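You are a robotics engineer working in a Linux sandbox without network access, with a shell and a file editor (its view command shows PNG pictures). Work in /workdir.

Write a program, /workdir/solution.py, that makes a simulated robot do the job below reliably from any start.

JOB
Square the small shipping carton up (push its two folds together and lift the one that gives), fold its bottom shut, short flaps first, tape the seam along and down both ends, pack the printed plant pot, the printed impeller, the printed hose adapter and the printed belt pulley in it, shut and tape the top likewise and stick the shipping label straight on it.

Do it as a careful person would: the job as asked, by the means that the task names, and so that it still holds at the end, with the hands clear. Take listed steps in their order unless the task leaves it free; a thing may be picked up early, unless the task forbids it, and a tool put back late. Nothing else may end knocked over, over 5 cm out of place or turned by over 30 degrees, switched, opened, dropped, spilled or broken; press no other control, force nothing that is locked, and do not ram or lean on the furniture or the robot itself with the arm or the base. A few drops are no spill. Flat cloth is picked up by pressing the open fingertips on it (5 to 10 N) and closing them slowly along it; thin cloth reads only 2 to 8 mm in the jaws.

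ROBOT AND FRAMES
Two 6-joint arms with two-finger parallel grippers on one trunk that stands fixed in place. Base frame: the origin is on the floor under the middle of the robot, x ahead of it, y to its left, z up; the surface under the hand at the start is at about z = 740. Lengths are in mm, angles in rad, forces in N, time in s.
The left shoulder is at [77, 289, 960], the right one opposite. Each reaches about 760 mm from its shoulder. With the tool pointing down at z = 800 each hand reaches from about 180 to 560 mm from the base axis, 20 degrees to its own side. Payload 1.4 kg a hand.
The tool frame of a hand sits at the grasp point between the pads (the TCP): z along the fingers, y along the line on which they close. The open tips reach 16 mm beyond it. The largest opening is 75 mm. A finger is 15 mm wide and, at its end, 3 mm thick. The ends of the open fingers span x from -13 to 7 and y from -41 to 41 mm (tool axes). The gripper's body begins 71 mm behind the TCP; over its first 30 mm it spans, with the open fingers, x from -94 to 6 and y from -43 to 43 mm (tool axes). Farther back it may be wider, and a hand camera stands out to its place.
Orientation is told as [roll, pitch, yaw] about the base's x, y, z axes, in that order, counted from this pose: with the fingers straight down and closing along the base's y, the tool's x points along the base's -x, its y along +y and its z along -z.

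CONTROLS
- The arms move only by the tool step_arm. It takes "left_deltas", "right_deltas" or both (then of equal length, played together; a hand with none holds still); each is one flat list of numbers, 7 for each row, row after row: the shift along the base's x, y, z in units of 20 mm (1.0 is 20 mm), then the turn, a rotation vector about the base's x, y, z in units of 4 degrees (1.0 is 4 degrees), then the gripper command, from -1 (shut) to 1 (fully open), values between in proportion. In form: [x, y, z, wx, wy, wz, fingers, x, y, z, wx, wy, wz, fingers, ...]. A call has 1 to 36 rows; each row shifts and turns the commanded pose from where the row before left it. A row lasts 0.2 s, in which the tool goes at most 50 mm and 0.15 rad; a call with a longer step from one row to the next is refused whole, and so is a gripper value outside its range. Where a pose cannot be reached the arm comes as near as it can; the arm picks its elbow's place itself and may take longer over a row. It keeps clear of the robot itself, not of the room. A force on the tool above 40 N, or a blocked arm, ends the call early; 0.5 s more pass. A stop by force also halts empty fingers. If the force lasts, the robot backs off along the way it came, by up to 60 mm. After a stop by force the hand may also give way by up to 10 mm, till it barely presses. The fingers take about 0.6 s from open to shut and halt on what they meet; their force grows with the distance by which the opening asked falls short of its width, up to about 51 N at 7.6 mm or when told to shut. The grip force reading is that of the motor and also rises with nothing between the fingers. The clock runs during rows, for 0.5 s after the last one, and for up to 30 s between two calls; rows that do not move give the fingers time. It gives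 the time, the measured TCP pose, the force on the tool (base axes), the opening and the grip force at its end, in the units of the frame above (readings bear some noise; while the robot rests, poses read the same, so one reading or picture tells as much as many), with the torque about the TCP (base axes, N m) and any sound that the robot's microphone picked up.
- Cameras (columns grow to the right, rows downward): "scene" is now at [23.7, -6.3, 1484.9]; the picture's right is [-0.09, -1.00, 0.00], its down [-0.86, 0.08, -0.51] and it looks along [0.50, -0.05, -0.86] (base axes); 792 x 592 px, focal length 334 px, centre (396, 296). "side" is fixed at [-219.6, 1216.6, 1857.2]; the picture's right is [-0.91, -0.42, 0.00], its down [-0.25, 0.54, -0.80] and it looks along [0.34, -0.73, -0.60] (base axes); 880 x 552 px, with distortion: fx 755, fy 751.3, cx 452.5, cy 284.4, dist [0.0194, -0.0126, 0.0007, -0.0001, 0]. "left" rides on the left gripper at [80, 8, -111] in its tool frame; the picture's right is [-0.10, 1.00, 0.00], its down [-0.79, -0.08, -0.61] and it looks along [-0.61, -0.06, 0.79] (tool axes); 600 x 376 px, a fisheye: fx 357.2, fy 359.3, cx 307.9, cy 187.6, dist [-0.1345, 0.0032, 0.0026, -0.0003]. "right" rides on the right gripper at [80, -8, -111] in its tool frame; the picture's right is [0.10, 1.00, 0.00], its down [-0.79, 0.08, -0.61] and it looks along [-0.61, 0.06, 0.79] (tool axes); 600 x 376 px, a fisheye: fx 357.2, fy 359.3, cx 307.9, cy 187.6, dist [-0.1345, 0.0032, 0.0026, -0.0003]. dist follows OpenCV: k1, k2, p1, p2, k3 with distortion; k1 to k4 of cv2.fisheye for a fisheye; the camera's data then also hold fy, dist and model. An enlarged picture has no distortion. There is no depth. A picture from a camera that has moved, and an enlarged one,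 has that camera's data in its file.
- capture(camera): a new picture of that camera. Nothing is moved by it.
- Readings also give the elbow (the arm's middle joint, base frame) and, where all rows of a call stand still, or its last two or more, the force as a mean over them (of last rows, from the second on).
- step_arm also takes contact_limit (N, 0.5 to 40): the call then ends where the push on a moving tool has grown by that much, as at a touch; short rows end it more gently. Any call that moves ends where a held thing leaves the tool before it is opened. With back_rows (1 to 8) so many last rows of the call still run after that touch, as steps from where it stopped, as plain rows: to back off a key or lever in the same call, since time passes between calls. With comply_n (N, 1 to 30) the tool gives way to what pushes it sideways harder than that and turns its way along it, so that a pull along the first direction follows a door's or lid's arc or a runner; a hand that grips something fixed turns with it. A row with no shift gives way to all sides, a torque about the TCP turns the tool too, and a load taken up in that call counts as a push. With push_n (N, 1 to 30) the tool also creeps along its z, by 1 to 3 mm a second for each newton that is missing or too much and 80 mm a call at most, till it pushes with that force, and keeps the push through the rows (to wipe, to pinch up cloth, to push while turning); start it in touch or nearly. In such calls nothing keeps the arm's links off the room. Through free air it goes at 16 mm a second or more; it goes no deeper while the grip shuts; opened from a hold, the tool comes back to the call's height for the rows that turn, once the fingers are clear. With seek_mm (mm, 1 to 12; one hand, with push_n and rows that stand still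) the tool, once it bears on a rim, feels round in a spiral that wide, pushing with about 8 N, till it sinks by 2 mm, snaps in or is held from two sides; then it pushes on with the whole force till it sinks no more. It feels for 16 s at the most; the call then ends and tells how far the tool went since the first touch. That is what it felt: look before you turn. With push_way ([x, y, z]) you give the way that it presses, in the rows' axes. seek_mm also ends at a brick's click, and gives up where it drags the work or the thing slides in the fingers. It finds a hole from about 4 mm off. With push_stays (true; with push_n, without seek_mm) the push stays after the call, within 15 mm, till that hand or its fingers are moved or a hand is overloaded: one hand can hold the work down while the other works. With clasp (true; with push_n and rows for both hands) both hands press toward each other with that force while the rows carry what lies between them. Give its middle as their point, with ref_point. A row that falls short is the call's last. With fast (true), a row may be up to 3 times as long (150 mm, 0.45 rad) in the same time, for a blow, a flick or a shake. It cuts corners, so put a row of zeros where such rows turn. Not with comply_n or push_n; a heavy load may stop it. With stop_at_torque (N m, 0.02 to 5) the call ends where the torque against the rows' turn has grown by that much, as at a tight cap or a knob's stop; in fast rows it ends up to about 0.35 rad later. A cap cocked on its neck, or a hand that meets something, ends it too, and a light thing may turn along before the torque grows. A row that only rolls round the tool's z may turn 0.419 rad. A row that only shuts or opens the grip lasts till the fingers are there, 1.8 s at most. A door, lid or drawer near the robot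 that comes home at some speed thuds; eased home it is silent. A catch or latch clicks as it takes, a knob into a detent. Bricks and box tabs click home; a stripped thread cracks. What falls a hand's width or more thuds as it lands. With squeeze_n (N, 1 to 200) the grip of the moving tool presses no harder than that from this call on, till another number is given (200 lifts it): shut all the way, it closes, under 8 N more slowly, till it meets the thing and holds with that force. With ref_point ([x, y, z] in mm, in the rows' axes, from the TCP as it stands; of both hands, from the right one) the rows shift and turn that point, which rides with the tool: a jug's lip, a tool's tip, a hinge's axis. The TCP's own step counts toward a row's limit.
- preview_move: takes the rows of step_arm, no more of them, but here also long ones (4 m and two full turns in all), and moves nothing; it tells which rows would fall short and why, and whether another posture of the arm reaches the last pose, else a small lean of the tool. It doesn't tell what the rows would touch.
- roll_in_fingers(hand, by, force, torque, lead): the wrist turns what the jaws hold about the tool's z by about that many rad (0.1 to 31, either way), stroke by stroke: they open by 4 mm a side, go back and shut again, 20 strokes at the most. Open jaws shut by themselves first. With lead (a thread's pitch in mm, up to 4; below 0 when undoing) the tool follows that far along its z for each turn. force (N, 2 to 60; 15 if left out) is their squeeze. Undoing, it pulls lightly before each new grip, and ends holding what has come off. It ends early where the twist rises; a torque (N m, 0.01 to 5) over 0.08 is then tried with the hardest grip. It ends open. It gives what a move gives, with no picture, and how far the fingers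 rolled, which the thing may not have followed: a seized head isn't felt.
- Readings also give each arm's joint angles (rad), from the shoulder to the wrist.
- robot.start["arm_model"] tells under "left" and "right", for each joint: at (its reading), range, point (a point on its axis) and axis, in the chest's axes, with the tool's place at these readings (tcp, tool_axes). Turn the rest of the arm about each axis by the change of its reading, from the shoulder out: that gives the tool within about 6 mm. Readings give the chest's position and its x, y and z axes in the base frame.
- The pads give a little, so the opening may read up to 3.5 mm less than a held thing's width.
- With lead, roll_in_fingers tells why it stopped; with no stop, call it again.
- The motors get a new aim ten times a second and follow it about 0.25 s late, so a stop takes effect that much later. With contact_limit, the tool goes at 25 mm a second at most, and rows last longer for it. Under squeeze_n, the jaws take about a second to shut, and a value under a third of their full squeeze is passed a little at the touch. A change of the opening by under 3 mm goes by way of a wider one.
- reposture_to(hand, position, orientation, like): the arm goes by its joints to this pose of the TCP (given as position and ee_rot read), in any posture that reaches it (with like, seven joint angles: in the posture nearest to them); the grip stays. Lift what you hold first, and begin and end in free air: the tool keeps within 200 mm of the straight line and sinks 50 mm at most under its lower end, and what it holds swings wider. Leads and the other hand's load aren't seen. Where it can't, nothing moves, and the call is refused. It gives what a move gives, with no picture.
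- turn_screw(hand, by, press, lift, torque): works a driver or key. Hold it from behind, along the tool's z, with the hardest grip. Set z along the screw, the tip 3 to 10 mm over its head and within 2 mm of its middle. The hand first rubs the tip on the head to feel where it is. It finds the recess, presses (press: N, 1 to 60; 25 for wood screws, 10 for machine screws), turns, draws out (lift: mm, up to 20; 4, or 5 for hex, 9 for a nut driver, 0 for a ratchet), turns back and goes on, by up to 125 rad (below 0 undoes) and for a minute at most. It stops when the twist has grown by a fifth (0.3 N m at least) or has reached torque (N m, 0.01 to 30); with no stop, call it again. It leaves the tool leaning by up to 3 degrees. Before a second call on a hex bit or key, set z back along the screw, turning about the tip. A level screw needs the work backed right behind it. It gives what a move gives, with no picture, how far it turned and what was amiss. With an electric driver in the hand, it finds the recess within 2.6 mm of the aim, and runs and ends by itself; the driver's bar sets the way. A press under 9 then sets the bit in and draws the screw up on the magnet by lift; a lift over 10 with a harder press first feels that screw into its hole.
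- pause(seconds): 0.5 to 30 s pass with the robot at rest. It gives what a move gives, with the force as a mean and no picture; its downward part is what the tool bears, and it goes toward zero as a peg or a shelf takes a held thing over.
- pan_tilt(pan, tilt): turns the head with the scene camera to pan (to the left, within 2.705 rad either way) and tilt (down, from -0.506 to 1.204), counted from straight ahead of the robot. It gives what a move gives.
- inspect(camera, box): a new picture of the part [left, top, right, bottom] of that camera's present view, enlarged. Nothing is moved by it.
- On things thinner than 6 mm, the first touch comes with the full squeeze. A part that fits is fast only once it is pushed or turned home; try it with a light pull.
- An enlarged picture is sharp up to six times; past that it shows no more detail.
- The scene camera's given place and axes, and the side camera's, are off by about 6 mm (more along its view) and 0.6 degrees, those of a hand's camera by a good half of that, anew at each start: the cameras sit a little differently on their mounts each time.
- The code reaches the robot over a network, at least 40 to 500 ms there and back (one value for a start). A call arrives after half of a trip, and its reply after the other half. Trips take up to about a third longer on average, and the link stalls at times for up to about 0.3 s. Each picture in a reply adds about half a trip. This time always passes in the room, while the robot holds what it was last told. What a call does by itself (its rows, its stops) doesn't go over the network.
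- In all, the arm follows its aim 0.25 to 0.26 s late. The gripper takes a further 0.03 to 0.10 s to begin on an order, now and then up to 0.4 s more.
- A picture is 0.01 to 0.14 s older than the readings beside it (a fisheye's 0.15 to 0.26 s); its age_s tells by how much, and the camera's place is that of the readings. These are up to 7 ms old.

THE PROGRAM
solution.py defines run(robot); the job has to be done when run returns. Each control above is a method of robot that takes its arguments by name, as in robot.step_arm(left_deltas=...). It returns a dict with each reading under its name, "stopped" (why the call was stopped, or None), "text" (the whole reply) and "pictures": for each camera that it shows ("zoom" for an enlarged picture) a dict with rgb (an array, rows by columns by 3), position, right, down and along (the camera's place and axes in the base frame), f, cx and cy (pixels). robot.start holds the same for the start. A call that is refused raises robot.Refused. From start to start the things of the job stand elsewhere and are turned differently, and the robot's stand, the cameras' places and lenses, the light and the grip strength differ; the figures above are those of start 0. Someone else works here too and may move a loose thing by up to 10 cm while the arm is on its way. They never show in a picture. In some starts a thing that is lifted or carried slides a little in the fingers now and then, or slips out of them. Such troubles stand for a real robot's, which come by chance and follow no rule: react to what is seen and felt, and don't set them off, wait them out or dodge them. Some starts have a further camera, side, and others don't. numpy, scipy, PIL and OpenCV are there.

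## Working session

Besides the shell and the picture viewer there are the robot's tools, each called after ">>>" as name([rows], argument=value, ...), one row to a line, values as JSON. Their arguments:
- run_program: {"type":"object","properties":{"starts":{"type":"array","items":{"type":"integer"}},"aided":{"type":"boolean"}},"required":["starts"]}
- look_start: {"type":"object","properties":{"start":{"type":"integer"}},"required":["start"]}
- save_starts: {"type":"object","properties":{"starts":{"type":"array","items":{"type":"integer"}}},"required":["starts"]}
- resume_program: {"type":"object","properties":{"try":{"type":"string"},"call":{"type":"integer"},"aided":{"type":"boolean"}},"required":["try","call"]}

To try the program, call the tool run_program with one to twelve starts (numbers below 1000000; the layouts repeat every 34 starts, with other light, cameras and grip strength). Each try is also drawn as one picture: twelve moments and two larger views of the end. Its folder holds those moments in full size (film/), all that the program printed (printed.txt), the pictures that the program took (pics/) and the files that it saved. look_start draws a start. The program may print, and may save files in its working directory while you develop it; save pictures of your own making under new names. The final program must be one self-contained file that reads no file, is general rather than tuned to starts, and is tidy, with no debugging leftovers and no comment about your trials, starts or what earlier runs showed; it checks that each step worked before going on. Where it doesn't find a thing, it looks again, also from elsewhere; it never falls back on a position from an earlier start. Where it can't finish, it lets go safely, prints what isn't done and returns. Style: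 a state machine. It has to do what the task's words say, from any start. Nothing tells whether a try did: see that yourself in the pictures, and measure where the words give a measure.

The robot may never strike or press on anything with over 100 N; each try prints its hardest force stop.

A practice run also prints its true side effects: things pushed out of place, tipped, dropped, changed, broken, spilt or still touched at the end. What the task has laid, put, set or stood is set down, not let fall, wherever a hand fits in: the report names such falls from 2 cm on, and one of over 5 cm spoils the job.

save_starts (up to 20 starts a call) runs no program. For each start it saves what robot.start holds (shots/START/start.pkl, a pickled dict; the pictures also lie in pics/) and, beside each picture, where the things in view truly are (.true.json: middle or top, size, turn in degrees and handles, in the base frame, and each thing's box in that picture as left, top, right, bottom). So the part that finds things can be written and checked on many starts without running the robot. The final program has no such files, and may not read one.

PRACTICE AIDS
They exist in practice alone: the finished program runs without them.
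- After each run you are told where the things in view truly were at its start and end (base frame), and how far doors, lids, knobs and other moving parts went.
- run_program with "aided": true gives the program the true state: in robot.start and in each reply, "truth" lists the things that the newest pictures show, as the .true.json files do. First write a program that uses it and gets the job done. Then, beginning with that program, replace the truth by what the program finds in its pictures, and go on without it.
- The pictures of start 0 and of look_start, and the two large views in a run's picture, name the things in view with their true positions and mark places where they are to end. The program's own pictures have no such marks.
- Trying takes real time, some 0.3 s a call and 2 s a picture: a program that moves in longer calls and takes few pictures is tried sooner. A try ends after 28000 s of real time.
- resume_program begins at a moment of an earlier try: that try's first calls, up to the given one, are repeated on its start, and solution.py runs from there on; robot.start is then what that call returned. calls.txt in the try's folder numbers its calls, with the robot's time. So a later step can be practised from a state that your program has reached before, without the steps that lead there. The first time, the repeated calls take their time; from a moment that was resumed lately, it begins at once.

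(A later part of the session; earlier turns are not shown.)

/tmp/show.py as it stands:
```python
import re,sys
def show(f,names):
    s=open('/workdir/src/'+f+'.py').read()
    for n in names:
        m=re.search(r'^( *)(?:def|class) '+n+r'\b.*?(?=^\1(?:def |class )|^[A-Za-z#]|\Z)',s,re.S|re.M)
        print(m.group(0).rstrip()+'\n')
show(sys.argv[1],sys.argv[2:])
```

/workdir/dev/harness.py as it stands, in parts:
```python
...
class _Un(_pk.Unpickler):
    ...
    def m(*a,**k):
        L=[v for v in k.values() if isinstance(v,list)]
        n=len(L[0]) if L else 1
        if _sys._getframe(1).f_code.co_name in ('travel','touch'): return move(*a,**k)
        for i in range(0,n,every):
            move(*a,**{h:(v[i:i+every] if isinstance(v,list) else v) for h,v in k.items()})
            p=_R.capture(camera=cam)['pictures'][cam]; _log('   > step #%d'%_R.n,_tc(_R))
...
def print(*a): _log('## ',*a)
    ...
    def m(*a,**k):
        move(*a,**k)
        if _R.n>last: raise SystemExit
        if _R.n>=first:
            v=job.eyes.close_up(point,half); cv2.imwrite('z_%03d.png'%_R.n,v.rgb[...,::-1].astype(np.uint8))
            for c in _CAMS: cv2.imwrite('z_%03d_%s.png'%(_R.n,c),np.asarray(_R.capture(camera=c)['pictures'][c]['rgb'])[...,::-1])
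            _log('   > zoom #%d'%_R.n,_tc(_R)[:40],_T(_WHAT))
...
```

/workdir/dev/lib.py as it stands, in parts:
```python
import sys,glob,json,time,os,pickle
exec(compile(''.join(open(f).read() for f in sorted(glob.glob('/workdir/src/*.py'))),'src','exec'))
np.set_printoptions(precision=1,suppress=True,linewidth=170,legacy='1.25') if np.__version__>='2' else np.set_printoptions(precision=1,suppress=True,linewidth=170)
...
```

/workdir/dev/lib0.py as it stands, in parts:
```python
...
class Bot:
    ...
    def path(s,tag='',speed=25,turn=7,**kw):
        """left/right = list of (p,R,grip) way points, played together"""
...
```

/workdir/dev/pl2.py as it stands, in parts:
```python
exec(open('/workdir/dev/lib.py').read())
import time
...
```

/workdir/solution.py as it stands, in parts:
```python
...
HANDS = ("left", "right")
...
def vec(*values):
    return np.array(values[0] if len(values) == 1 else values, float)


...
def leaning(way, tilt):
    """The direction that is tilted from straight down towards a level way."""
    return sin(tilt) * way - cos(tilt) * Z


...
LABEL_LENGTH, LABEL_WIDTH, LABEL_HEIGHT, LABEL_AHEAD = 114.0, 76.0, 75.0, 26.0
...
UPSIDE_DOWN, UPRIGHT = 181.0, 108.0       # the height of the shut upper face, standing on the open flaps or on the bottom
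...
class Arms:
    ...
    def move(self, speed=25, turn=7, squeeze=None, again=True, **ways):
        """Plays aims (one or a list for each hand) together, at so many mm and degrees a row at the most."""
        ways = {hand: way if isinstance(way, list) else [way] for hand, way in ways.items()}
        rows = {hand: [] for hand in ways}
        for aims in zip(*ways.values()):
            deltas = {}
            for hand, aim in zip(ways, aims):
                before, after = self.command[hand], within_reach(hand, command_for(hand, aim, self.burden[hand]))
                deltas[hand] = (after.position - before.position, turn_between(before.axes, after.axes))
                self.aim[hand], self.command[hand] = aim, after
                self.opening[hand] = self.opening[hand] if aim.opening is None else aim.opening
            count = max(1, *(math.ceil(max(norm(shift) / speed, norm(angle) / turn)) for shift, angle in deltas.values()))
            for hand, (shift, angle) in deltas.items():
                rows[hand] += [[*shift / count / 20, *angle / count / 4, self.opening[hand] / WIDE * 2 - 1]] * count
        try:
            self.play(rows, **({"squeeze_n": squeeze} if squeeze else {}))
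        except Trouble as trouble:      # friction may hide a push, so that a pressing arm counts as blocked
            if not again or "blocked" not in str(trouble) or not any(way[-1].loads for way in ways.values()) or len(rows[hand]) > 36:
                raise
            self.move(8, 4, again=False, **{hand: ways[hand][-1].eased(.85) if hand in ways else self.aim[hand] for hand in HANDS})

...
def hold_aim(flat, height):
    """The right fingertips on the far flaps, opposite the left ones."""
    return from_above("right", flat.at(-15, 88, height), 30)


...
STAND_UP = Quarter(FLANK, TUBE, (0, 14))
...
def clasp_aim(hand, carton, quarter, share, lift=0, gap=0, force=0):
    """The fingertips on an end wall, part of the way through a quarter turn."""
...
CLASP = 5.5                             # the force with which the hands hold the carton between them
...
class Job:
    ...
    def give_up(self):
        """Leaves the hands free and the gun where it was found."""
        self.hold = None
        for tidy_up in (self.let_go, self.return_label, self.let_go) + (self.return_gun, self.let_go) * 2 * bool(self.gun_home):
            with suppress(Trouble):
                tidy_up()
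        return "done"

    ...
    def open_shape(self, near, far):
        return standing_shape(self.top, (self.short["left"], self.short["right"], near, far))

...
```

```bash
cd /workdir; for s in 35 69; do sed -n 8,48p runs/129_start$s/log.txt | cut -c1-150; echo; done
```

```text
== make_room call 8
#9 40s shove:237 tra |l 272,258,811 e1,-1,1 F1,3,2 w0.0
   > refine_part #11 impeller 248,270,0 from 263,308,0 | 240,257,753 y166.0 t0
##  make_room: the impeller was not under the hand
== recover call 11
#13 45s draw_back:121 dra |l 269,255,862 e-1,1,-2 F2,-4,-2 w0.0
#14 50s let_go:102 tra |l 394,299,1216 e0,-1,-4 F1,-1,-4 w0.0
   > resync left 0,-1,-4 -> 1,-1,-4 time_s: 50.9 left_position: [379.0, 299.0, 1220.4] left_ee_r
#16 51s let_go:102 tra |r 393,-300,1219 e0,0,-1 F0,0,-1 w0.0
   > resync right 0,0,-1 -> 0,0,-1 time_s: 52.8 left_position: [379.0, 299.0, 1220.5] left_ee_r
#18 53s let_go:108 tra |l 395,299,1217 e1,-1,-3 F0,0,-1 w0.0 |r 393,-300,1219 e0,0,-1 F0,0,0 w0.0
== make_room call 19
#20 58s reach_roun:270 tra |r 316,-379,813 e0,1,1 F1,0,3 w75.0
   > refine_part #22 belt pulley 309,-378,0 from 314,-379,0 | 313,-378,751 y34.0 t0
#23 62s reach_roun:283 rea |r 313,-379,767 e0,1,1 F1,1,2 w75.0
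#24 63s reach_roun:284 tou |r 314,-379,757 e1,1,1 F0,1,2 w75.0
#25 64s reach_roun:284 tou |r 313,-379,749 e1,1,2 F0,0,1 w75.0
#26 65s reach_roun:284 tou |r 314,-380,741 e1,0,2 F-1,1,2 w75.0
#27 67s reach_roun:284 tou |r 314,-379,739 e2,1,9 F-6,3,14 w74.8
#28 68s reach_roun:285 rea |r 309,-378,747 e-3,1,-2 F1,1,-5 w75.0
   > refine_part #30 belt pulley 312,-377,0 from 309,-378,0 | 313,-378,751 y34.0 t0
#31 70s reach_roun:293 rea |r 312,-378,747 e-2,0,0 F-1,-1,1 w75.0
#32 71s reach_roun:294 set |r 315,-378,749 e0,0,1 F-4,1,0 w75.0
#33 73s pick:311 fin |r 315,-378,748 e0,0,0 F0,-1,1 w44.5
#34 75s pick:312 pic |r 312,-377,816 e-2,1,-2 F0,0,-4 w44.5
#35 76s stand_part:259 tra |r 409,-445,807 e-1,2,1 F-5,3,-1 w44.5
#36 78s set_down:322 set |r 411,-447,766 e1,0,2 F1,-1,1 w44.5
#37 80s set_down:323 tou |r 412,-447,749 e2,0,3 F1,0,0 w44.5
#38 81s set_down:323 tou |r 412,-447,748 e2,-1,9 F0,0,4 w44.5
#39 81s set_down:324 set |r 412,-447,748 e2,-1,0 F2,-1,0 w44.5
#40 83s set_down:327 fin |r 410,-447,749 e0,0,0 F0,0,0 w56.3
   > parts [('plan', '328,434,764', 0), ('impe', '240,257,753', 0), ('hose', '394,-203,759', 0), ('belt', '408,-448,751', 0)] C 350,69,742 y-3.0 t0 in
#42 84s stand_part:262 sta |r 409,-445,818 e-1,1,-3 F-4,2,-3 w56.3
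#43 87s set_aside:253 tra |r 394,-301,1219 e0,-1,-1 F1,3,0 w56.3
== make_room call 43
#44 92s reach_roun:270 tra |r 399,-201,815 e3,-1,3 F0,-1,0 w75.0
   > refine_part #46 hose adapter 393,-207,0 from 393,-200,0 | 394,-203,759 y-132.0 t0
#47 95s reach_roun:283 rea |r 394,-202,768 e0,1,2 F3,1,2 w75.0
#48 96s reach_roun:284 tou |r 394,-203,758 e1,0,2 F1,0,4 w75.0
#49 97s reach_roun:284 tou |r 394,-203,751 e1,0,3 F0,0,0 w75.0
#50 99s reach_roun:284 tou |r 394,-203,744 e0,0,2 F0,0,1 w75.0

== make_room call 8
#9 42s shove:237 tra |l 270,257,810 e0,-1,0 F-1,1,0 w0.0
   > refine_part #11 impeller 271,321,0 from 262,306,0 | 262,307,753 y165.0 t0
#12 46s shove:243 sho |l 280,270,766 e0,-3,0 F-1,1,3 w0.0
#13 47s shove:244 tou |l 281,270,757 e1,-2,1 F-1,0,1 w0.0
#14 48s shove:244 tou |l 281,271,748 e1,-2,1 F0,-2,3 w0.0
#15 50s shove:244 tou |l 281,271,745 e1,-2,7 F-3,-1,13 w0.0
#16 50s shove:244 tou |l 281,271,744 e1,-2,10 F-5,-2,17 w0.0
#17 57s shove:246 sho |l 268,333,810 e-1,0,-2 F-4,4,-2 w0.0
#18 63s shove:247 tra |l 395,301,1218 e1,1,-2 F-2,1,-3 w0.0
== make_room call 19
#20 69s reach_roun:270 tra |r 315,-378,814 e0,1,2 F1,1,1 w74.9
   > refine_part #22 belt pulley 309,-376,0 from 313,-378,0 | 313,-378,751 y34.0 t0
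#23 72s reach_roun:283 rea |r 313,-378,768 e1,0,2 F-1,0,2 w74.9
#24 73s reach_roun:284 tou |r 313,-378,757 e1,0,1 F0,0,3 w74.9
#25 74s reach_roun:284 tou |r 315,-378,749 e2,0,2 F0,0,2 w74.9
#26 76s reach_roun:284 tou |r 314,-378,741 e1,0,2 F0,0,1 w74.9
#27 77s reach_roun:284 tou |r 314,-379,740 e1,-1,8 F-1,1,12 w74.9
#28 78s reach_roun:285 rea |r 309,-377,748 e-4,1,-2 F4,0,-3 w74.9
   > refine_part #30 belt pulley 313,-375,0 from 309,-376,0 | 313,-378,751 y34.0 t0
#31 80s reach_roun:293 rea |r 314,-377,748 e-1,-1,0 F-3,0,2 w74.9
#32 83s pick:311 fin |r 314,-377,748 e0,-1,1 F-2,0,1 w44.4
#33 85s pick:312 pic |r 313,-375,816 e-2,1,-2 F-1,-1,-5 w44.4
#34 86s stand_part:259 tra |r 408,-445,807 e0,2,1 F-4,3,0 w44.4
#35 88s set_down:322 set |r 410,-447,766 e1,0,2 F2,1,-1 w44.4
#36 90s set_down:323 tou |r 410,-446,749 e1,1,3 F0,0,1 w44.4
#37 91s set_down:323 tou |r 409,-447,748 e1,0,10 F-2,1,6 w44.4
#38 92s set_down:324 set |r 409,-446,749 e0,1,0 F0,1,-1 w44.4
#39 93s set_down:327 fin |r 408,-446,749 e0,1,-1 F0,0,-1 w56.4
   > parts [('plan', '328,434,764', 0), ('impe', '261,359,753', 0), ('hose', '394,-203,759', 0), ('belt', '407,-447,751', 0)] C 350,69,742 y-3.0 t0 in
#41 94s stand_part:262 sta |r 408,-447,817 e-1,0,-4 F2,0,-4 w56.4
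#42 98s set_aside:253 tra |r 394,-302,1217 e0,-2,-3 F0,-1,-2 w56.4
== make_room call 42
#43 103s reach_roun:270 tra |r 396,-202,816 e2,-2,4 F-1,-1,1 w74.4
   > refine_part #45 hose adapter 391,-207,0 from 393,-201,0 | 394,-203,759 y-132.0 t0
#46 106s reach_roun:283 rea |r 395,-203,769 e2,0,3 F2,1,2 w74.4
#47 107s reach_roun:284 tou |r 395,-203,758 e2,0,2 F1,1,1 w74.4
#48 108s reach_roun:284 tou |r 394,-203,751 e2,0,2 F0,0,2 w74.4
#49 110s reach_roun:284 tou |r 394,-203,743 e1,0,2 F0,0,1 w74.4
#50 111s reach_roun:284 tou |r 394,-203,739 e1,0,6 F2,0,4 w74.4
#51 112s reach_roun:284 tou |r 393,-203,739 e1,0,10 F-2,1,7 w74.4
```

```bash
cd /workdir; ./mk none "
_la=label_aim
def label_aim(label,height,skew,tilt,depth=13,opening=None): return _la(label,height,skew,tilt,depth-7*(depth==19),opening)
"
```

```text
16:44:11
```

>>> resume_program(try="123_start63", call=555, aided=true)

```text
start 63: the program ran to its end; ended at 1198 s after 48 calls; force stops 0; side effects: none; picture: runs/130_start63/film.png
truly, at the start (base frame, mm): small shipping carton middle [408.0, 20.0, 742.0], turned -96.0 degrees; printed plant pot middle [310.0, 241.0, 764.0], turned 17.0 degrees; small shipping carton inside top [363.0, 24.0, 818.0], turned -96.0 degrees; printed impeller middle [427.0, 212.0, 753.0], turned 54.0 degrees; printed hose adapter middle [334.0, -298.0, 759.0], turned -17.0 degrees; printed belt pulley middle [320.0, -457.0, 751.0], turned 52.0 degrees; shipping label middle [600.0, 269.0, 815.0], turned -28.0 degrees; small shipping carton back bottom flap middle [304.0, -120.0, 751.0], turned to 0.0 degrees (shut 90.0, open 0.0); cooling duct middle [355.0, 482.0, 750.0], turned -90.0 degrees; steel thumb nut middle [350.0, 600.0, 749.0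], turned -90.0 degrees; small shipping carton back wall middle [392.0, -130.0, 751.0], turned to 178.0 degrees (shut 90.0, open 0.0); silicone heater cover middle [440.0, 470.0, 751.0], turned -90.0 degrees; small shipping carton back top flap middle [481.0, -139.0, 751.0], turned to 0.0 degrees (shut 90.0, open 0.0); small shipping carton front bottom flap middle [319.0, 29.0, 742.0], turned to 0.0 degrees (shut 90.0, open 0.0); clogged nozzle middle [520.0, 484.0, 764.0], turned -90.0 degrees; new nozzle middle [520.0, 436.0, 764.0], turned -90.0 degrees
truly, at the end (base frame, mm): small shipping carton middle [496.0, -12.0, 792.0], turned -35.0 degrees; shipping label middle [433.0, -90.0, 845.0], turned -123.0 degrees; small shipping carton back top flap middle [431.0, -107.0, 843.0], turned to 90.3 degrees (shut 90.0, open 0.0); small shipping carton right top flap middle [513.0, -118.0, 839.0], turned to 90.0 degrees (shut 90.0, open 0.0)
truly, parts that move: small shipping carton back bottom flap turns from 90 (shut) to 0 (open) degrees: 0 at the start, 0 to 0 on the way, 0 at the end; small shipping carton back wall turns from 90 (shut) to 0 (open) degrees: 178 at the start, 90.5 to 178 on the way, 90.5 at the end; small shipping carton back top flap turns from 90 (shut) to 0 (open) degrees: 0 at the start, 0 to 90.4 on the way, 90.3 at the end; small shipping carton front bottom flap turns from 90 (shut) to 0 (open) degrees: 0 at the start, 0 to 0 on the way, 0 at the end; small shipping carton right top flap turns from 90 (shut) to 0 (open) degrees: 90.8 at the start, 90 to 90.8 on the way, 90 at the end; small shipping carton front top flap turns from 90 (shut) to 0 (open) degrees: 90.3 at the start, 90.2 to 90.3 on the way, 90.2 at the end; small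 shipping carton left top flap turns from 90 (shut) to 0 (open) degrees: 93.1 at the start, 93.1 to 93.1 on the way, 93.1 at the end; small shipping carton left wall turns from 90 (shut) to 0 (open) degrees: 89.5 at the start, 89.5 to 89.5 on the way, 89.5 at the end
```

```bash
cd /workdir; cut -c1-150 runs/130_start63/log.txt | head -60
```

```text
resumed /workdir/runs/127_start63/snap_555_fetch_label.pkl 0.0 fetch_label
== fetch_label call 555
   > find_label #556 600,269,-118 | 600,269,815 y-28.0 t0
#557 1112s fetch_labe:902 tra |l 593,256,858 e2,4,5 F-4,1,1 w0.0 g43
#558 1114s fetch_labe:903 tou |l 594,254,829 e3,2,6 F-2,2,1 w0.0 g43
#559 1115s fetch_labe:903 tou |l 593,254,825 e3,1,8 F-2,2,2 w0.0 g43
#560 1116s fetch_labe:903 tou |l 595,254,819 e4,1,6 F-3,2,1 w0.0 g43
#561 1117s fetch_labe:903 tou |l 595,254,814 e4,1,8 F-2,2,1 w0.0 g43
#562 1118s fetch_labe:903 tou |l 596,254,814 e5,2,12 F2,-2,1 w0.0 g43
#563 1120s fetch_labe:904 fet |l 567,205,839 e2,1,6 F-3,4,2 w0.0 g43
#564 1121s pinch_labe:918 pin |l 561,201,831 e3,0,9 F0,0,1 w36.0 g0
#565 1122s pinch_labe:919 set |l 558,201,823 e2,1,8 F1,-3,1 w36.0 g0
#566 1123s pinch_labe:922 pin |l 581,228,814 e3,0,11 F0,0,1 w36.0 g0
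#567 1124s pinch_labe:923 fin |l 581,229,819 e3,1,17 F1,0,1 w0.0 g56
#568 1125s pinch_labe:927 fin |l 580,229,814 e3,1,11 F0,0,-1 w36.0 g0
#569 1126s pinch_labe:922 pin |l 584,233,812 e2,-1,10 F-4,2,2 w36.0 g0
#570 1127s pinch_labe:923 fin |l 587,233,819 e5,-1,16 F1,1,2 w0.3 g56
#571 1132s fetch_labe:907 fet |l 546,163,892 e1,4,-2 F0,2,-1 w0.3 g57
#572 1134s fetch_labe:909 fet |l 547,161,936 e2,2,-4 F-1,0,-2 w0.3 g56
== stick_label call 572
   > fit_carton #573 454,-76,145 [] q0.99 | C 497,-12,792 y-35.0 t90 bt=90 bw=90 ft=90 lt=93 lw=89 rt=90 rw=89
#574 1140s stick_labe:947 tra |l 375,-43,941 e3,2,8 F0,2,1 w0.3 g56
   > fit_carton #575 450,-73,145 [] q0.83 | C 497,-12,792 y-35.0 t90 bt=90 bw=90 ft=90 lt=93 lw=89 rt=90 rw=89
   > fit_carton #575 450,-73,145 [] q0.83 | C 497,-12,792 y-35.0 t90 bt=90 bw=90 ft=90 lt=93 lw=89 rt=90 rw=89
   > refine_label #576 [416.4 -60.1 146.9] from [409.9 -68.3 145.4] | 410,-59,921 y-123.0 t22 C 497,-12,792 y-35.0 t90 bt=90 bw=90 ft=90 lt=93 lw=89 r
#577 1143s stick_labe:955 sti |l 401,-74,952 e2,2,4 F-2,2,-2 w0.3 g56
#578 1147s stick_labe:956 sti |l 402,-76,875 e2,0,8 F-1,-1,2 w0.3 g56
   > refine_label #579 [431.  -88.  145.6] from [443.7 -90.9 145.4] | 437,-93,862 y-123.0 t17 C 497,-12,792 y-35.0 t90 bt=90 bw=90 ft=90 lt=93 lw=89 r
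#580 1151s stick_labe:960 tra |r 462,-112,892 e0,-2,4 F-4,-2,-1 w0.0 g43
#581 1154s smooth:993 tou |r 462,-109,852 e-1,0,10 F0,0,2 w0.0
#582 1155s smooth:993 tou |r 461,-109,851 e-1,1,15 F2,-1,9 w0.0
#583 1156s smooth:994 smo |r 461,-110,850 e-2,0,0 F4,-1,7 w0.0
#584 1157s stick_labe:962 fin |l 402,-76,875 e2,0,8 F0,0,1 w8.4 g0
#585 1163s stick_labe:963 sti |l 361,-46,955 e2,1,4 F-2,2,-1 w8.4 g0
#586 1168s stick_labe:964 tra |l 397,302,1224 e3,2,4 F0,-1,-2 w8.4 g0
#587 1170s stick_labe:965 sti |r 459,-110,885 e-4,0,-1 F-1,0,-2 w0.0 g43
== smooth_label call 587
#588 1174s smooth_lab:974 tra |r 391,-298,1223 e-3,2,3 F1,4,2 w0.0
   > fit_carton #589 453,-76,145 [] q0.79 | C 496,-12,792 y-35.0 t90 bt=90 rt=90
   > fit_carton #589 453,-76,145 [] q0.79 | C 496,-12,792 y-35.0 t90 bt=90 rt=90
   > refine_label #590 [429.7 -88.7 146.8] from [443.2 -90.6 145.2] | 433,-90,845 y-123.0 t0 C 496,-12,792 y-35.0 t90 bt=90 rt=90
#591 1178s smooth_lab:979 tra |r 429,-88,886 e-1,0,3 F-10,-4,-2 w0.0
#592 1179s smooth_lab:981 smo |r 429,-88,883 e-1,1,5 F1,0,1 w0.0 g43
#593 1181s smooth:993 tou |r 428,-88,851 e-1,0,9 F1,1,6 w0.0
#594 1182s smooth:993 tou |r 428,-88,851 e-1,1,15 F2,0,7 w0.0
#595 1183s smooth:994 smo |r 428,-90,851 e-1,-1,0 F0,1,5 w0.0
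#596 1185s smooth_lab:983 smo |r 427,-88,885 e-3,0,-1 F0,0,-2 w0.0 g43
#597 1187s smooth_lab:981 smo |r 395,-67,880 e-3,1,2 F4,0,1 w0.0 g44
#598 1189s smooth:993 tou |r 396,-67,852 e-2,1,10 F-1,0,3 w0.0
#599 1190s smooth:993 tou |r 396,-67,851 e-2,1,15 F0,-1,8 w0.0
#600 1192s smooth:994 smo |r 396,-69,851 e-1,-1,0 F1,2,6 w0.0
#601 1193s smooth_lab:983 smo |r 394,-68,886 e-4,0,0 F0,0,-2 w0.0 g43
#602 1197s smooth_lab:984 tra |r 391,-297,1221 e-3,3,1 F2,-1,4 w0.0
   > refine_label #603 [429.7 -88.7 146.8] from [443.2 -90.6 145.2] | 433,-90,845 y-123.0 t0 C 496,-12,792 y-35.0 t90 bt=90 rt=90
##  The job is done.
== end done
```

```bash
cd /workdir; ./mk final; wc solution.py; awk 'length>140{print FILENAME":"FNR": "$0}' src/*.py | cut -c5-; head -30 solution.py; python3 -m pyflakes solution.py 2>&1 | head
```

```text
16:47:28
  2546  15803 131291 solution.py
10_things.py:127:             Box(bench, (50, 150, 0), (330, 700, 95)), Box(Spot(*bench.at(370, -220)[:2], bench.yaw), (0, -215, 0), (90, 215, 300), BOARD_LEAN)]
20_vision.py:221:         return [[roller + (v[0], v[1], 0) + (body - ROLLER) @ turn.T for body in bodies] for bodies in ((GUN_ROLL, GUN_TAPE), (ROLLER_END,))]
20_vision.py:236:     return Match(view, lambda v: [[body + (v[0], v[1], TABLE + sum(v[2:])) for body in drums]], view.evidence(mask, view.colour("black", *hiding)))
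20_vision.py:258:     values = match.best([(spot.x + x, spot.y + y, z) for x in range(-30, 31, 15) for y in range(-30, 31, 15) for z in (-8, 8, 24)], (6, 6, 6))
20_vision.py:317:         line = (LABEL_LENGTH / 2, 0, UPRIGHT + height) + np.cumsum([0 * X] + [leaning(-X, 90 - angle) for angle in angles], 0) * LABEL_LENGTH / 5
20_vision.py:329:     match = Match(view, lambda v: [[Spot(*v[:3]).put(body) for body in shape(*v[3:])]], view.evidence(view.colour("card"), view.colour("black")))
20_vision.py:331:     guesses = [(guess.x + x, guess.y + y, guess.yaw + yaw, *extra) for x in shifts for y in shifts for yaw in ((-20, 0, 20) if reach else (0,))]
30_arms.py:156:         target = start + random.random() * (goal - start) + random.normal(size=6) * .6 * min(1.5, .4 + attempt / 100) - vec(0, .3, 0, 0, 0, 0)
30_arms.py:201:         return separation(arm_spheres(hand, joints(hand, aim)[0]), arm_spheres(other, joints(other, self.command[other])[0], self.opening[other]))
30_arms.py:289:             self.note(self.robot.reposture_to(hand=hand, position=command.position.tolist(), like=list(self.reading[hand + "_joint angles"]),
50_plan.py:34:     poses += [("right", fold_aim(flat, 0, 163)), ("right", hold_aim(flat, 5))] + [(hand, clasp_aim(hand, flat, STAND_UP, 0, 0, 20)) for hand in HANDS]
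50_plan.py:57:     return [(part.hand, slot_aim(part, carton, *stage)) for stage in ((slot.entry, 0, 200), (slot.entry, 0, 75), (slot.along, slot.across, slot.height))]
50_plan.py:64:                   for share, lift, gap in ((0, 0, 22), (.4, 25, 0), (1, 25, 0), (1, -3, 0), (1, 18, 24)) if share > .5 or quarter != STAND_UP]
50_plan.py:68:     return Sweep(poses + packing_poses(carton, ADAPTER) + packing_poses(nudged, POT), cloud(carton, (-END, -TUBE, 0), (END, TUBE, 2 * FLANK)))
50_plan.py:87:     return PLAIN_GRIPS[cheapest(lambda tilt: tilt + sum(gun_sweep(spot, [PLAIN_GRIPS[tilt]]).cost(obstacles) for spot in spots), list(PLAIN_GRIPS))[0]]
50_plan.py:195:         if min(self.inland(gun.at(along)) for along in (-130, 130)) < 25 or clearance(gun.put(GUN_SPHERES + vec(0, 0, GUN_HALF, 0)), self.fixed) < 5:
50_plan.py:207:         spots = [Spot(x, y, yaw) for x in range(260, 621, 45) for y in range(-540, -259, 45) for yaw in (*range(-130, -50, 15), *range(45, 125, 15))]
50_plan.py:241:                  and all(190 < norm(level(s.origin - (60, 300 * SIDE[side], 0))) < (560 if side == part.hand else 645) for side in (hand, part.hand))]
60_job.py:5: MOST_VISITS = {"make_room": MOST_MOVES + 1, "align": 10, "stand_up": 10, "turn_over": 10, "pack": 14, "recover": 16}          # 5 for any other state
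60_job.py:184:         label = find_label(self.eyes.close_up(bench.at(270, 150, 60), 330), bench) or self.search("label", lambda view: find_label(view, bench))
60_job.py:199:             spot, values, quality = max((spot, values, quality), fit_carton(view, self.scene.carton, shape, extra, 100), key=lambda fit: fit[2])
60_job.py:401:         if self.plan.squaring_cost(flat) < self.plan.squaring_cost(goal) + 100 * self.visits["align", self.top] or distance < 8 and angle < 3:
60_job.py:427:             arms.move(10, left=[pin_aim(flat, -112, upper + 14), pin_aim(flat, before, upper + 10), pin_aim(flat, before, upper - below + 1)])
60_job.py:466:         arms.move(12, left=[pin] * 5, right=[fold_aim(flat, angle, radius + 5, height) for angle in (125, 110, 95, 80)] + [fold_aim(flat, 62, 177, height)])
60_job.py:520:             return clasp_aim(hand, starts[hand].towards(goal, min(1, 1.6 * share)), quarter, max(turned, share), -20 if turned else lift, gap, CLASP)
60_job.py:543:             self.arms.move(4, **{hand: self.arms.aim[hand].shifted(SIDE[hand] * END * sin(error) * self.plan.square_on.across) for hand in HANDS})
60_job.py:748:         sight = carton.at(-165, 0, top) - self.eyes.camera.position         # the roller's place along this line is left for the wall to tell
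60_job.py:838:         self.look_at_carton(lambda angle: self.open_shape(angle, angle) if long else standing_shape(UPRIGHT, (angle, angle, near, far)), -25)
60_job.py:878:         arms.move(12, **{hand: way_in[1:] + [slot_aim(part, carton, slot.entry, 0, slot.height + 8), slot_aim(part, carton, slot.along, slot.across, slot.height)]})
"""Make up a shipping carton, pack four printed parts in it, seal it and label it.

The job is a state machine (class Job). Each state looks before it acts, checks its result and names the next state.
Lengths are in mm and forces in N; angles are in degrees, except joint angles and the robot's own readings.
"""
import math
from collections import Counter, namedtuple
from contextlib import suppress
from itertools import islice, permutations

import cv2
import numpy as np
from scipy.optimize import least_squares, minimize
from scipy.spatial.transform import Rotation

X, Y, Z = np.eye(3)
HANDS = ("left", "right")
SIDE = {"left": 1, "right": -1}
OTHER = {"left": "right", "right": "left"}
TABLE = 740.0


class Trouble(Exception):
    """A step did not work; the state machine may try it again."""


# ---------------------------------------------------------------- geometry

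def vec(*values):
    return np.array(values[0] if len(values) == 1 else values, float)
python3.13: No module named pyflakes
```

```bash
cd /workdir; cp -r src /tmp/src_before; cat > /tmp/w.py <<'E'
import ast,glob,re
W=140
def split(line,stack):
    """break an over-long line inside brackets (or with a backslash), aligned to the open bracket"""
    st=list(stack); q=None; cands=[]
    for i,c in enumerate(line):
        if q:
            if c==q: q=None
            continue
        if c in '"\'': q=c; continue
        if c=='#':
            ind=len(line)-len(line.lstrip())
            return [' '*ind+'# '+line[i+1:].strip(), line[:i].rstrip()]
        if c in '([{': st.append(i+1)
        elif c in ')]}': st and st.pop()
        elif c==' ' and 40<i<=W-2:
            rest=line[i+1:]
            kind=0 if re.match(r'(for|if|or|and) ',rest) and not (not st and re.match('(for|if) ',rest)) else 1 if line[i-1]==',' and st else 2 if rest.startswith('+ ') else None
            if kind is None: continue
            ind=st[-1] if st else len(line)-len(line.lstrip())+(8 if line.rstrip().endswith(':') else 4)
            if ind+len(rest)<=W: cands.append((len(st)*25+kind*8-i*.12+(0 if st else 22),i,ind,bool(st)))
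    if not cands: return None
    _,i,ind,inside=min(cands)
    return [line[:i]+('' if inside else ' \\'),' '*ind+line[i+1:]]
for f in sorted(glob.glob('/workdir/src/*.py')):
    s=open(f).read(); out=[]; stack=[]
    for line in s.split('\n'):
        new=[line]
        if len(line)>W:
            new=split(line,stack) or [line]
            print('\n'.join(new))
        for l in new:
            code=re.sub(r'"[^"]*"',lambda m:' '*len(m.group()),l).split('#')[0]
            if '"' not in code and '"""' not in l:
                for i,c in enumerate(code):
                    if c in '([{': stack.append(i+1)
                    elif c in ')]}' and stack: stack.pop()
        out+=new
    t='\n'.join(out); assert ast.dump(ast.parse(t))==ast.dump(ast.parse(s)),f
    open(f,'w').write(t)
E
python3 /tmp/w.py
```

```text
            Box(bench, (50, 150, 0), (330, 700, 95)),
            Box(Spot(*bench.at(370, -220)[:2], bench.yaw), (0, -215, 0), (90, 215, 300), BOARD_LEAN)]
        return [[roller + (v[0], v[1], 0) + (body - ROLLER) @ turn.T for body in bodies]
                for bodies in ((GUN_ROLL, GUN_TAPE), (ROLLER_END,))]
    return Match(view, lambda v: [[body + (v[0], v[1], TABLE + sum(v[2:])) for body in drums]],
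                 view.evidence(mask, view.colour("black", *hiding)))
    values = match.best([(spot.x + x, spot.y + y, z) for x in range(-30, 31, 15) for y in range(-30, 31, 15) for z in (-8, 8, 24)],
                        (6, 6, 6))
        line = (LABEL_LENGTH / 2, 0, UPRIGHT + height) + np.cumsum([0 * X] + [leaning(-X, 90 - angle) for angle in angles],
                                                                   0) * LABEL_LENGTH / 5
    match = Match(view, lambda v: [[Spot(*v[:3]).put(body) for body in shape(*v[3:])]],
                  view.evidence(view.colour("card"), view.colour("black")))
    guesses = [(guess.x + x, guess.y + y, guess.yaw + yaw, *extra) for x in shifts for y in shifts
               for yaw in ((-20, 0, 20) if reach else (0,))]
        target = start + random.random() * (goal - start) + random.normal(size=6) * .6 * min(1.5, .4 + attempt / 100) - vec(0, .3, 0, 0,
                                                                                                                            0, 0)
        return separation(arm_spheres(hand, joints(hand, aim)[0]),
                          arm_spheres(other, joints(other, self.command[other])[0], self.opening[other]))
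            self.note(self.robot.reposture_to(hand=hand, position=command.position.tolist(),
                                              like=list(self.reading[hand + "_joint angles"]),
    poses += [("right", fold_aim(flat, 0, 163)), ("right", hold_aim(flat, 5))] + [(hand, clasp_aim(hand, flat, STAND_UP, 0, 0, 20))
                                                                                  for hand in HANDS]
    return [(part.hand, slot_aim(part, carton, *stage))
            for stage in ((slot.entry, 0, 200), (slot.entry, 0, 75), (slot.along, slot.across, slot.height))]
                  for share, lift, gap in ((0, 0, 22), (.4, 25, 0), (1, 25, 0), (1, -3, 0), (1, 18, 24)) if share > .5
                  or quarter != STAND_UP]
    return Sweep(poses + packing_poses(carton, ADAPTER) + packing_poses(nudged, POT),
                 cloud(carton, (-END, -TUBE, 0), (END, TUBE, 2 * FLANK)))
    return PLAIN_GRIPS[cheapest(lambda tilt: tilt + sum(gun_sweep(spot, [PLAIN_GRIPS[tilt]]).cost(obstacles) for spot in spots),
                                list(PLAIN_GRIPS))[0]]
        if min(self.inland(gun.at(along)) for along in (-130, 130)) < 25 \
                or clearance(gun.put(GUN_SPHERES + vec(0, 0, GUN_HALF, 0)), self.fixed) < 5:
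        spots = [Spot(x, y, yaw) for x in range(260, 621, 45) for y in range(-540, -259, 45)
                 for yaw in (*range(-130, -50, 15), *range(45, 125, 15))]
                 and all(190 < norm(level(s.origin - (60, 300 * SIDE[side], 0))) < (560 if side == part.hand else 645)
                         for side in (hand, part.hand))]
# 5 for any other state
MOST_VISITS = {"make_room": MOST_MOVES + 1, "align": 10, "stand_up": 10, "turn_over": 10, "pack": 14, "recover": 16}
        label = find_label(self.eyes.close_up(bench.at(270, 150, 60), 330), bench) \
            or self.search("label", lambda view: find_label(view, bench))
            spot, values, quality = max((spot, values, quality), fit_carton(view, self.scene.carton, shape, extra, 100),
                                        key=lambda fit: fit[2])
        if self.plan.squaring_cost(flat) < self.plan.squaring_cost(goal) + 100 * self.visits["align", self.top] or distance < 8 \
                and angle < 3:
            arms.move(10, left=[pin_aim(flat, -112, upper + 14), pin_aim(flat, before, upper + 10),
                                pin_aim(flat, before, upper - below + 1)])
        arms.move(12, left=[pin] * 5, right=[fold_aim(flat, angle, radius + 5, height) for angle in (125, 110, 95, 80)]
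                  + [fold_aim(flat, 62, 177, height)])
            return clasp_aim(hand, starts[hand].towards(goal, min(1, 1.6 * share)), quarter, max(turned, share), -20
                             if turned else lift, gap, CLASP)
            self.arms.move(4, **{hand: self.arms.aim[hand].shifted(SIDE[hand] * END * sin(error) * self.plan.square_on.across)
                                 for hand in HANDS})
        # the roller's place along this line is left for the wall to tell
        sight = carton.at(-165, 0, top) - self.eyes.camera.position
        self.look_at_carton(lambda angle: self.open_shape(angle, angle)
                            if long else standing_shape(UPRIGHT, (angle, angle, near, far)), -25)
        arms.move(12, **{hand: way_in[1:] + [slot_aim(part, carton, slot.entry, 0, slot.height + 8),
                                             slot_aim(part, carton, slot.along, slot.across, slot.height)]})
```

```bash
cd /workdir; cat > /tmp/e.py <<'E'
import sys,ast,glob; sys.path.insert(0,'/workdir/dev'); from ed import *
sub('20_vision','''        line = (LABEL_LENGTH / 2, 0, UPRIGHT + height) + np.cumsum([0 * X] + [leaning(-X, 90 - angle) for angle in angles],
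                                                                   0) * LABEL_LENGTH / 5''','''        line = (LABEL_LENGTH / 2, 0, UPRIGHT + height) \\
            + np.cumsum([0 * X] + [leaning(-X, 90 - angle) for angle in angles], 0) * LABEL_LENGTH / 5''')
sub('30_arms','''* min(1.5, .4 + attempt / 100) - vec(0, .3, 0, 0,
                                                                                                                            0, 0)''','''* min(1.5, .4 + attempt / 100) \\
            - vec(0, .3, 0, 0, 0, 0)''')
sub('50_plan','''hold_aim(flat, 5))] + [(hand, clasp_aim(hand, flat, STAND_UP, 0, 0, 20))
                                                                                  for hand in HANDS]''','''hold_aim(flat, 5))] \\
        + [(hand, clasp_aim(hand, flat, STAND_UP, 0, 0, 20)) for hand in HANDS]''')
sub('50_plan',''' if share > .5
                  or quarter != STAND_UP]''','''
                  if share > .5 or quarter != STAND_UP]''')
sub('60_job',''' or distance < 8 \\
                and angle < 3:''',''' \\
                or distance < 8 and angle < 3:''')
sub('60_job',''' -20
                             if turned else lift, gap, CLASP)''','''
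                             -20 if turned else lift, gap, CLASP)''')
sub('60_job','''self.open_shape(angle, angle)
                            if long else standing_shape''','''self.open_shape(angle, angle) if long
                            else standing_shape''')
sub('60_job','# 5 for any other state\n','# How often a state may be entered for each end of the carton; 5 for any other state.\n')
for f in sorted(glob.glob('/workdir/src/*.py')):
    assert ast.dump(ast.parse(open(f).read()))==ast.dump(ast.parse(open(f.replace('/workdir/src','/tmp/src_before')).read())),f
print('same')
E
python3 /tmp/e.py; ./mk final; awk 'length>140' solution.py | wc -l; grep -n "open(\|truth\|pickle\|print(" solution.py; sed -n '/^def run(robot)/,$p' solution.py; python3 /tmp/show.py 60_job run; cp solution.py /tmp/final_A.py
```

```text
same
16:47:59
0
1607:        print("Not done: " + "; ".join(self.undone) if self.undone else "The job is done.")
1620:            print(f"{state}: {trouble}")
def run(robot):
    Job(robot).run()
    def run(self):
        while self.state != "done":
            self.step()
        print("Not done: " + "; ".join(self.undone) if self.undone else "The job is done.")
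```

```bash
cd /workdir; cat > /tmp/e.py <<'E'
import sys; sys.path.insert(0,'/workdir/dev'); from ed import *
sub('60_job','''        except Trouble as trouble:
            print(f"{state}: {trouble}")
            self.state = "recover"
''','''        except self.faults() as fault:
            print(f"{state}: {fault}")
            self.state = "recover"

    def faults(self):
        """A step that did not work, a call that the robot refused, or a picture to which nothing can be fitted."""
        return Trouble, self.arms.robot.Refused, ValueError
''')
sub('60_job','''            with suppress(Trouble):
                tidy_up()''','''            with suppress(*self.faults()):
                tidy_up()''')
E
python3 /tmp/e.py; ./mk final; python3 -c "
import ast;ast.parse(open('solution.py').read())"; cp solution.py /tmp/final_A.py; cp solution.py /workdir/dev/final_A.py
```

```text
16:48:24
```

>>> run_program(starts=[112,113,114,115,116,117,118,119,120,121,122,123])

```text
start 112: the program ran to its end; ended at 1167 s after 584 calls; force stops 0; side effects: none; picture: runs/131_start112/film.png
truly, at the start (base frame, mm): small shipping carton middle [450.0, -9.0, 742.0], turned -58.0 degrees; printed plant pot middle [410.0, 309.0, 764.0], turned 88.0 degrees; small shipping carton inside top [412.0, -32.0, 818.0], turned -58.0 degrees; printed impeller middle [358.0, 207.0, 753.0], turned 123.0 degrees; printed hose adapter middle [365.0, -257.0, 759.0], turned 107.0 degrees; printed belt pulley middle [350.0, -423.0, 751.0], turned 85.0 degrees; shipping label middle [613.0, 323.0, 815.0], turned -10.0 degrees; small shipping carton back bottom flap middle [454.0, -183.0, 751.0], turned to 0.0 degrees (shut 90.0, open 0.0); small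 shipping carton front bottom flap middle [375.0, -56.0, 742.0], turned to 0.0 degrees (shut 90.0, open 0.0); small shipping carton left bottom flap middle [360.0, -24.0, 748.0], turned to 0.0 degrees (shut 90.0, open 0.0); small shipping carton left wall middle [432.0, 21.0, 748.0], turned to 2.0 degrees (shut 90.0, open 0.0); small shipping carton left top flap middle [504.0, 66.0, 748.0], turned to 0.0 degrees (shut 90.0, open 0.0); small shipping carton back wall middle [530.0, -136.0, 751.0], turned to 178.0 degrees (shut 90.0, open 0.0); small shipping carton front top flap middle [526.0, 38.0, 742.0], turned to 0.0 degrees (shut 90.0, open 0.0); small shipping carton back top flap middle [605.0, -89.0, 751.0], turned to 0.0 degrees (shut 90.0, open 0.0); label feeder middle [617.0, 349.0, 777.0], turned -10.0 degrees
truly, at the end (base frame, mm): small shipping carton middle [510.0, -41.0, 792.0], turned -48.0 degrees; printed plant pot middle [448.0, -120.0, 767.0], turned 40.0 degrees; small shipping carton inside top [453.0, -92.0, 748.0], turned -48.0 degrees; printed impeller middle [506.0, -136.0, 760.0], turned 73.0 degrees; printed hose adapter middle [441.0, -68.0, 765.0], turned -116.0 degrees; printed belt pulley middle [389.0, -53.0, 758.0], turned -119.0 degrees; shipping label middle [444.0, -99.0, 845.0], turned -138.0 degrees; small shipping carton back top flap middle [428.0, -123.0, 843.0], turned to 90.3 degrees (shut 90.0, open 0.0)
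truly, parts that move: small shipping carton back bottom flap turns from 90 (shut) to 0 (open) degrees: 0 at the start, -3.7 to 90.5 on the way, 90 at the end; small shipping carton front bottom flap turns from 90 (shut) to 0 (open) degrees: 0 at the start, -0.1 to 90.6 on the way, 90 at the end; small shipping carton left bottom flap turns from 90 (shut) to 0 (open) degrees: 0 at the start, 0 to 166.3 on the way, 89.7 at the end; small shipping carton left wall turns from 90 (shut) to 0 (open) degrees: 2 at the start, 2 to 135 on the way, 87.5 at the end; small shipping carton left top flap turns from 90 (shut) to 0 (open) degrees: 0 at the start, -17.6 to 156.1 on the way, 94.7 at the end; small shipping carton back wall turns from 90 (shut) to 0 (open) degrees: 178 at the start, 45 to 178 on the way, 92.5 at the end; small shipping carton front top flap turns from 90 (shut) to 0 (open) degrees: 0 at the start, -25.5 to 90.4 on the way, 90.3 at the end; small shipping carton back top flap turns from 90 (shut) to 0 (open) degrees: 0 at the start, -27.9 to 90.4 on the way, 90.3 at the end
The job is done.

start 113: the program ran to its end; ended at 1188 s after 533 calls; force stops 0; side effects: none; picture: runs/131_start113/film.png
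truly, at the start (base frame, mm): small shipping carton middle [430.0, 35.0, 742.0], turned -90.0 degrees; printed plant pot middle [314.0, 305.0, 764.0], turned 136.0 degrees; small shipping carton inside top [385.0, 35.0, 818.0], turned -90.0 degrees; printed impeller middle [428.0, 319.0, 753.0], turned -107.0 degrees; printed hose adapter middle [330.0, -281.0, 759.0], turned -151.0 degrees; printed belt pulley middle [325.0, -386.0, 751.0], turned 62.0 degrees; shipping label middle [542.0, 257.0, 815.0], turned -45.0 degrees; small shipping carton back bottom flap middle [341.0, -115.0, 751.0], turned to 0.0 degrees (shut 90.0, open 0.0); small shipping carton back wall middle [430.0, -115.0, 751.0], turned to 178.0 degrees (shut 90.0, open 0.0); small shipping carton front bottom flap middle [341.0, 35.0, 742.0], turned to 0.0 degrees (shut 90.0, open 0.0); cooling duct middle [355.0, 482.0, 750.0], turned -90.0 degrees; small shipping carton left bottom flap middle [345.0, 70.0, 748.0], turned to 0.0 degrees (shut 90.0, open 0.0); small shipping carton back top flap middle [519.0, -115.0, 751.0], turned to 0.0 degrees (shut 90.0, open 0.0); steel thumb nut middle [350.0, 600.0, 749.0], turned -90.0 degrees; small shipping carton left wall middle [430.0, 70.0, 748.0], turned to 2.0 degrees (shut 90.0, open 0.0); silicone heater cover middle [440.0, 470.0, 751.0], turned -90.0 degrees
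truly, at the end (base frame, mm): small shipping carton middle [511.0, -43.0, 792.0], turned -48.0 degrees; printed plant pot middle [442.0, -115.0, 767.0], turned 87.0 degrees; small shipping carton inside top [454.0, -93.0, 748.0], turned -48.0 degrees; printed impeller middle [513.0, -139.0, 760.0], turned -130.0 degrees; printed hose adapter middle [452.0, -65.0, 765.0], turned 26.0 degrees; printed belt pulley middle [390.0, -59.0, 758.0], turned -117.0 degrees; shipping label middle [441.0, -98.0, 845.0], turned -138.0 degrees; small shipping carton back top flap middle [429.0, -124.0, 843.0], turned to 90.3 degrees (shut 90.0, open 0.0); small shipping carton right top flap middle [504.0, -152.0, 839.0], turned to 90.5 degrees (shut 90.0, open 0.0)
truly, parts that move: small shipping carton back bottom flap turns from 90 (shut) to 0 (open) degrees: 0 at the start, -1.4 to 90.7 on the way, 90 at the end; small shipping carton back wall turns from 90 (shut) to 0 (open) degrees: 178 at the start, 45 to 178 on the way, 92.5 at the end; small shipping carton front bottom flap turns from 90 (shut) to 0 (open) degrees: 0 at the start, -0.1 to 90.7 on the way, 90 at the end; small shipping carton left bottom flap turns from 90 (shut) to 0 (open) degrees: 0 at the start, 0 to 169.3 on the way, 89.7 at the end; small shipping carton back top flap turns from 90 (shut) to 0 (open) degrees: 0 at the start, -26 to 90.4 on the way, 90.3 at the end; small shipping carton left wall turns from 90 (shut) to 0 (open) degrees: 2 at the start, 2 to 135 on the way, 87.5 at the end; small shipping carton front top flap turns from 90 (shut) to 0 (open) degrees: 0 at the start, -17 to 90.4 on the way, 90.3 at the end; small shipping carton left top flap turns from 90 (shut) to 0 (open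) degrees: 0 at the start, -24.3 to 156.1 on the way, 94.7 at the end
The job is done.

start 114: the program ran to its end; ended at 1310 s after 637 calls; force stops 0; side effects: none; picture: runs/131_start114/film.png
truly, at the start (base frame, mm): small shipping carton middle [447.0, 88.0, 742.0], turned -88.0 degrees; printed plant pot middle [481.0, 465.0, 764.0], turned 58.0 degrees; small shipping carton inside top [402.0, 87.0, 818.0], turned -88.0 degrees; printed impeller middle [414.0, 333.0, 753.0], turned -19.0 degrees; printed hose adapter middle [433.0, -208.0, 759.0], turned -24.0 degrees; printed belt pulley middle [403.0, -368.0, 751.0], turned -136.0 degrees; shipping label middle [600.0, 331.0, 815.0], turned -46.0 degrees; small shipping carton left bottom flap middle [361.0, 121.0, 748.0], turned to 0.0 degrees (shut 90.0, open 0.0); small shipping carton left wall middle [446.0, 123.0, 748.0], turned to 2.0 degrees (shut 90.0, open 0.0); small shipping carton back bottom flap middle [362.0, -64.0, 751.0], turned to 0.0 degrees (shut 90.0, open 0.0); small shipping carton front bottom flap middle [358.0, 86.0, 742.0], turned to 0.0 degrees (shut 90.0, open 0.0); small shipping carton left top flap middle [530.0, 126.0, 748.0], turned to 0.0 degrees (shut 90.0, open 0.0); small shipping carton back wall middle [451.0, -61.0, 751.0], turned to 178.0 degrees (shut 90.0, open 0.0); small shipping carton front top flap middle [535.0, 91.0, 742.0], turned to 0.0 degrees (shut 90.0, open 0.0); label feeder middle [619.0, 350.0, 777.0], turned -46.0 degrees; small shipping carton back top flap middle [540.0, -59.0, 751.0], turned to 0.0 degrees (shut 90.0, open 0.0)
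truly, at the end (base frame, mm): small shipping carton middle [531.0, 19.0, 792.0], turned -38.0 degrees; printed plant pot middle [484.0, -69.0, 769.0], turned -21.0 degrees; small shipping carton inside top [484.0, -42.0, 748.0], turned -38.0 degrees; printed impeller middle [555.0, -67.0, 760.0], turned -68.0 degrees; printed hose adapter middle [476.0, -9.0, 765.0], turned 62.0 degrees; printed belt pulley middle [409.0, -12.0, 758.0], turned 6.0 degrees; shipping label middle [463.0, -60.0, 845.0], turned -128.0 degrees
truly, parts that move: small shipping carton left bottom flap turns from 90 (shut) to 0 (open) degrees: 0 at the start, 0 to 160.9 on the way, 89.7 at the end; small shipping carton left wall turns from 90 (shut) to 0 (open) degrees: 2 at the start, 2 to 134.3 on the way, 88.9 at the end; small shipping carton back bottom flap turns from 90 (shut) to 0 (open) degrees: 0 at the start, -0.3 to 90.3 on the way, 90 at the end; small shipping carton front bottom flap turns from 90 (shut) to 0 (open) degrees: 0 at the start, -0.1 to 90.8 on the way, 90 at the end; small shipping carton left top flap turns from 90 (shut) to 0 (open) degrees: 0 at the start, -16.7 to 156.1 on the way, 94.7 at the end; small shipping carton back wall turns from 90 (shut) to 0 (open) degrees: 178 at the start, 45 to 178 on the way, 91.1 at the end; small shipping carton front top flap turns from 90 (shut) to 0 (open) degrees: 0 at the start, -24 to 90 on the way, 89.9 at the end; small shipping carton back top flap turns from 90 (shut) to 0 (open) degrees: 0 at the start, -26 to 90.6 on the way, 90.3 at the end
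pack: the move ended early: stopped in row 5 (left hand): the held thing left the tool; the commanded pose is now the measured one
The job is done.

start 115: the program ran to its end; ended at 719 s after 375 calls; force stops 2, the hardest at 40 N; side effects: none; picture: runs/131_start115/film.png
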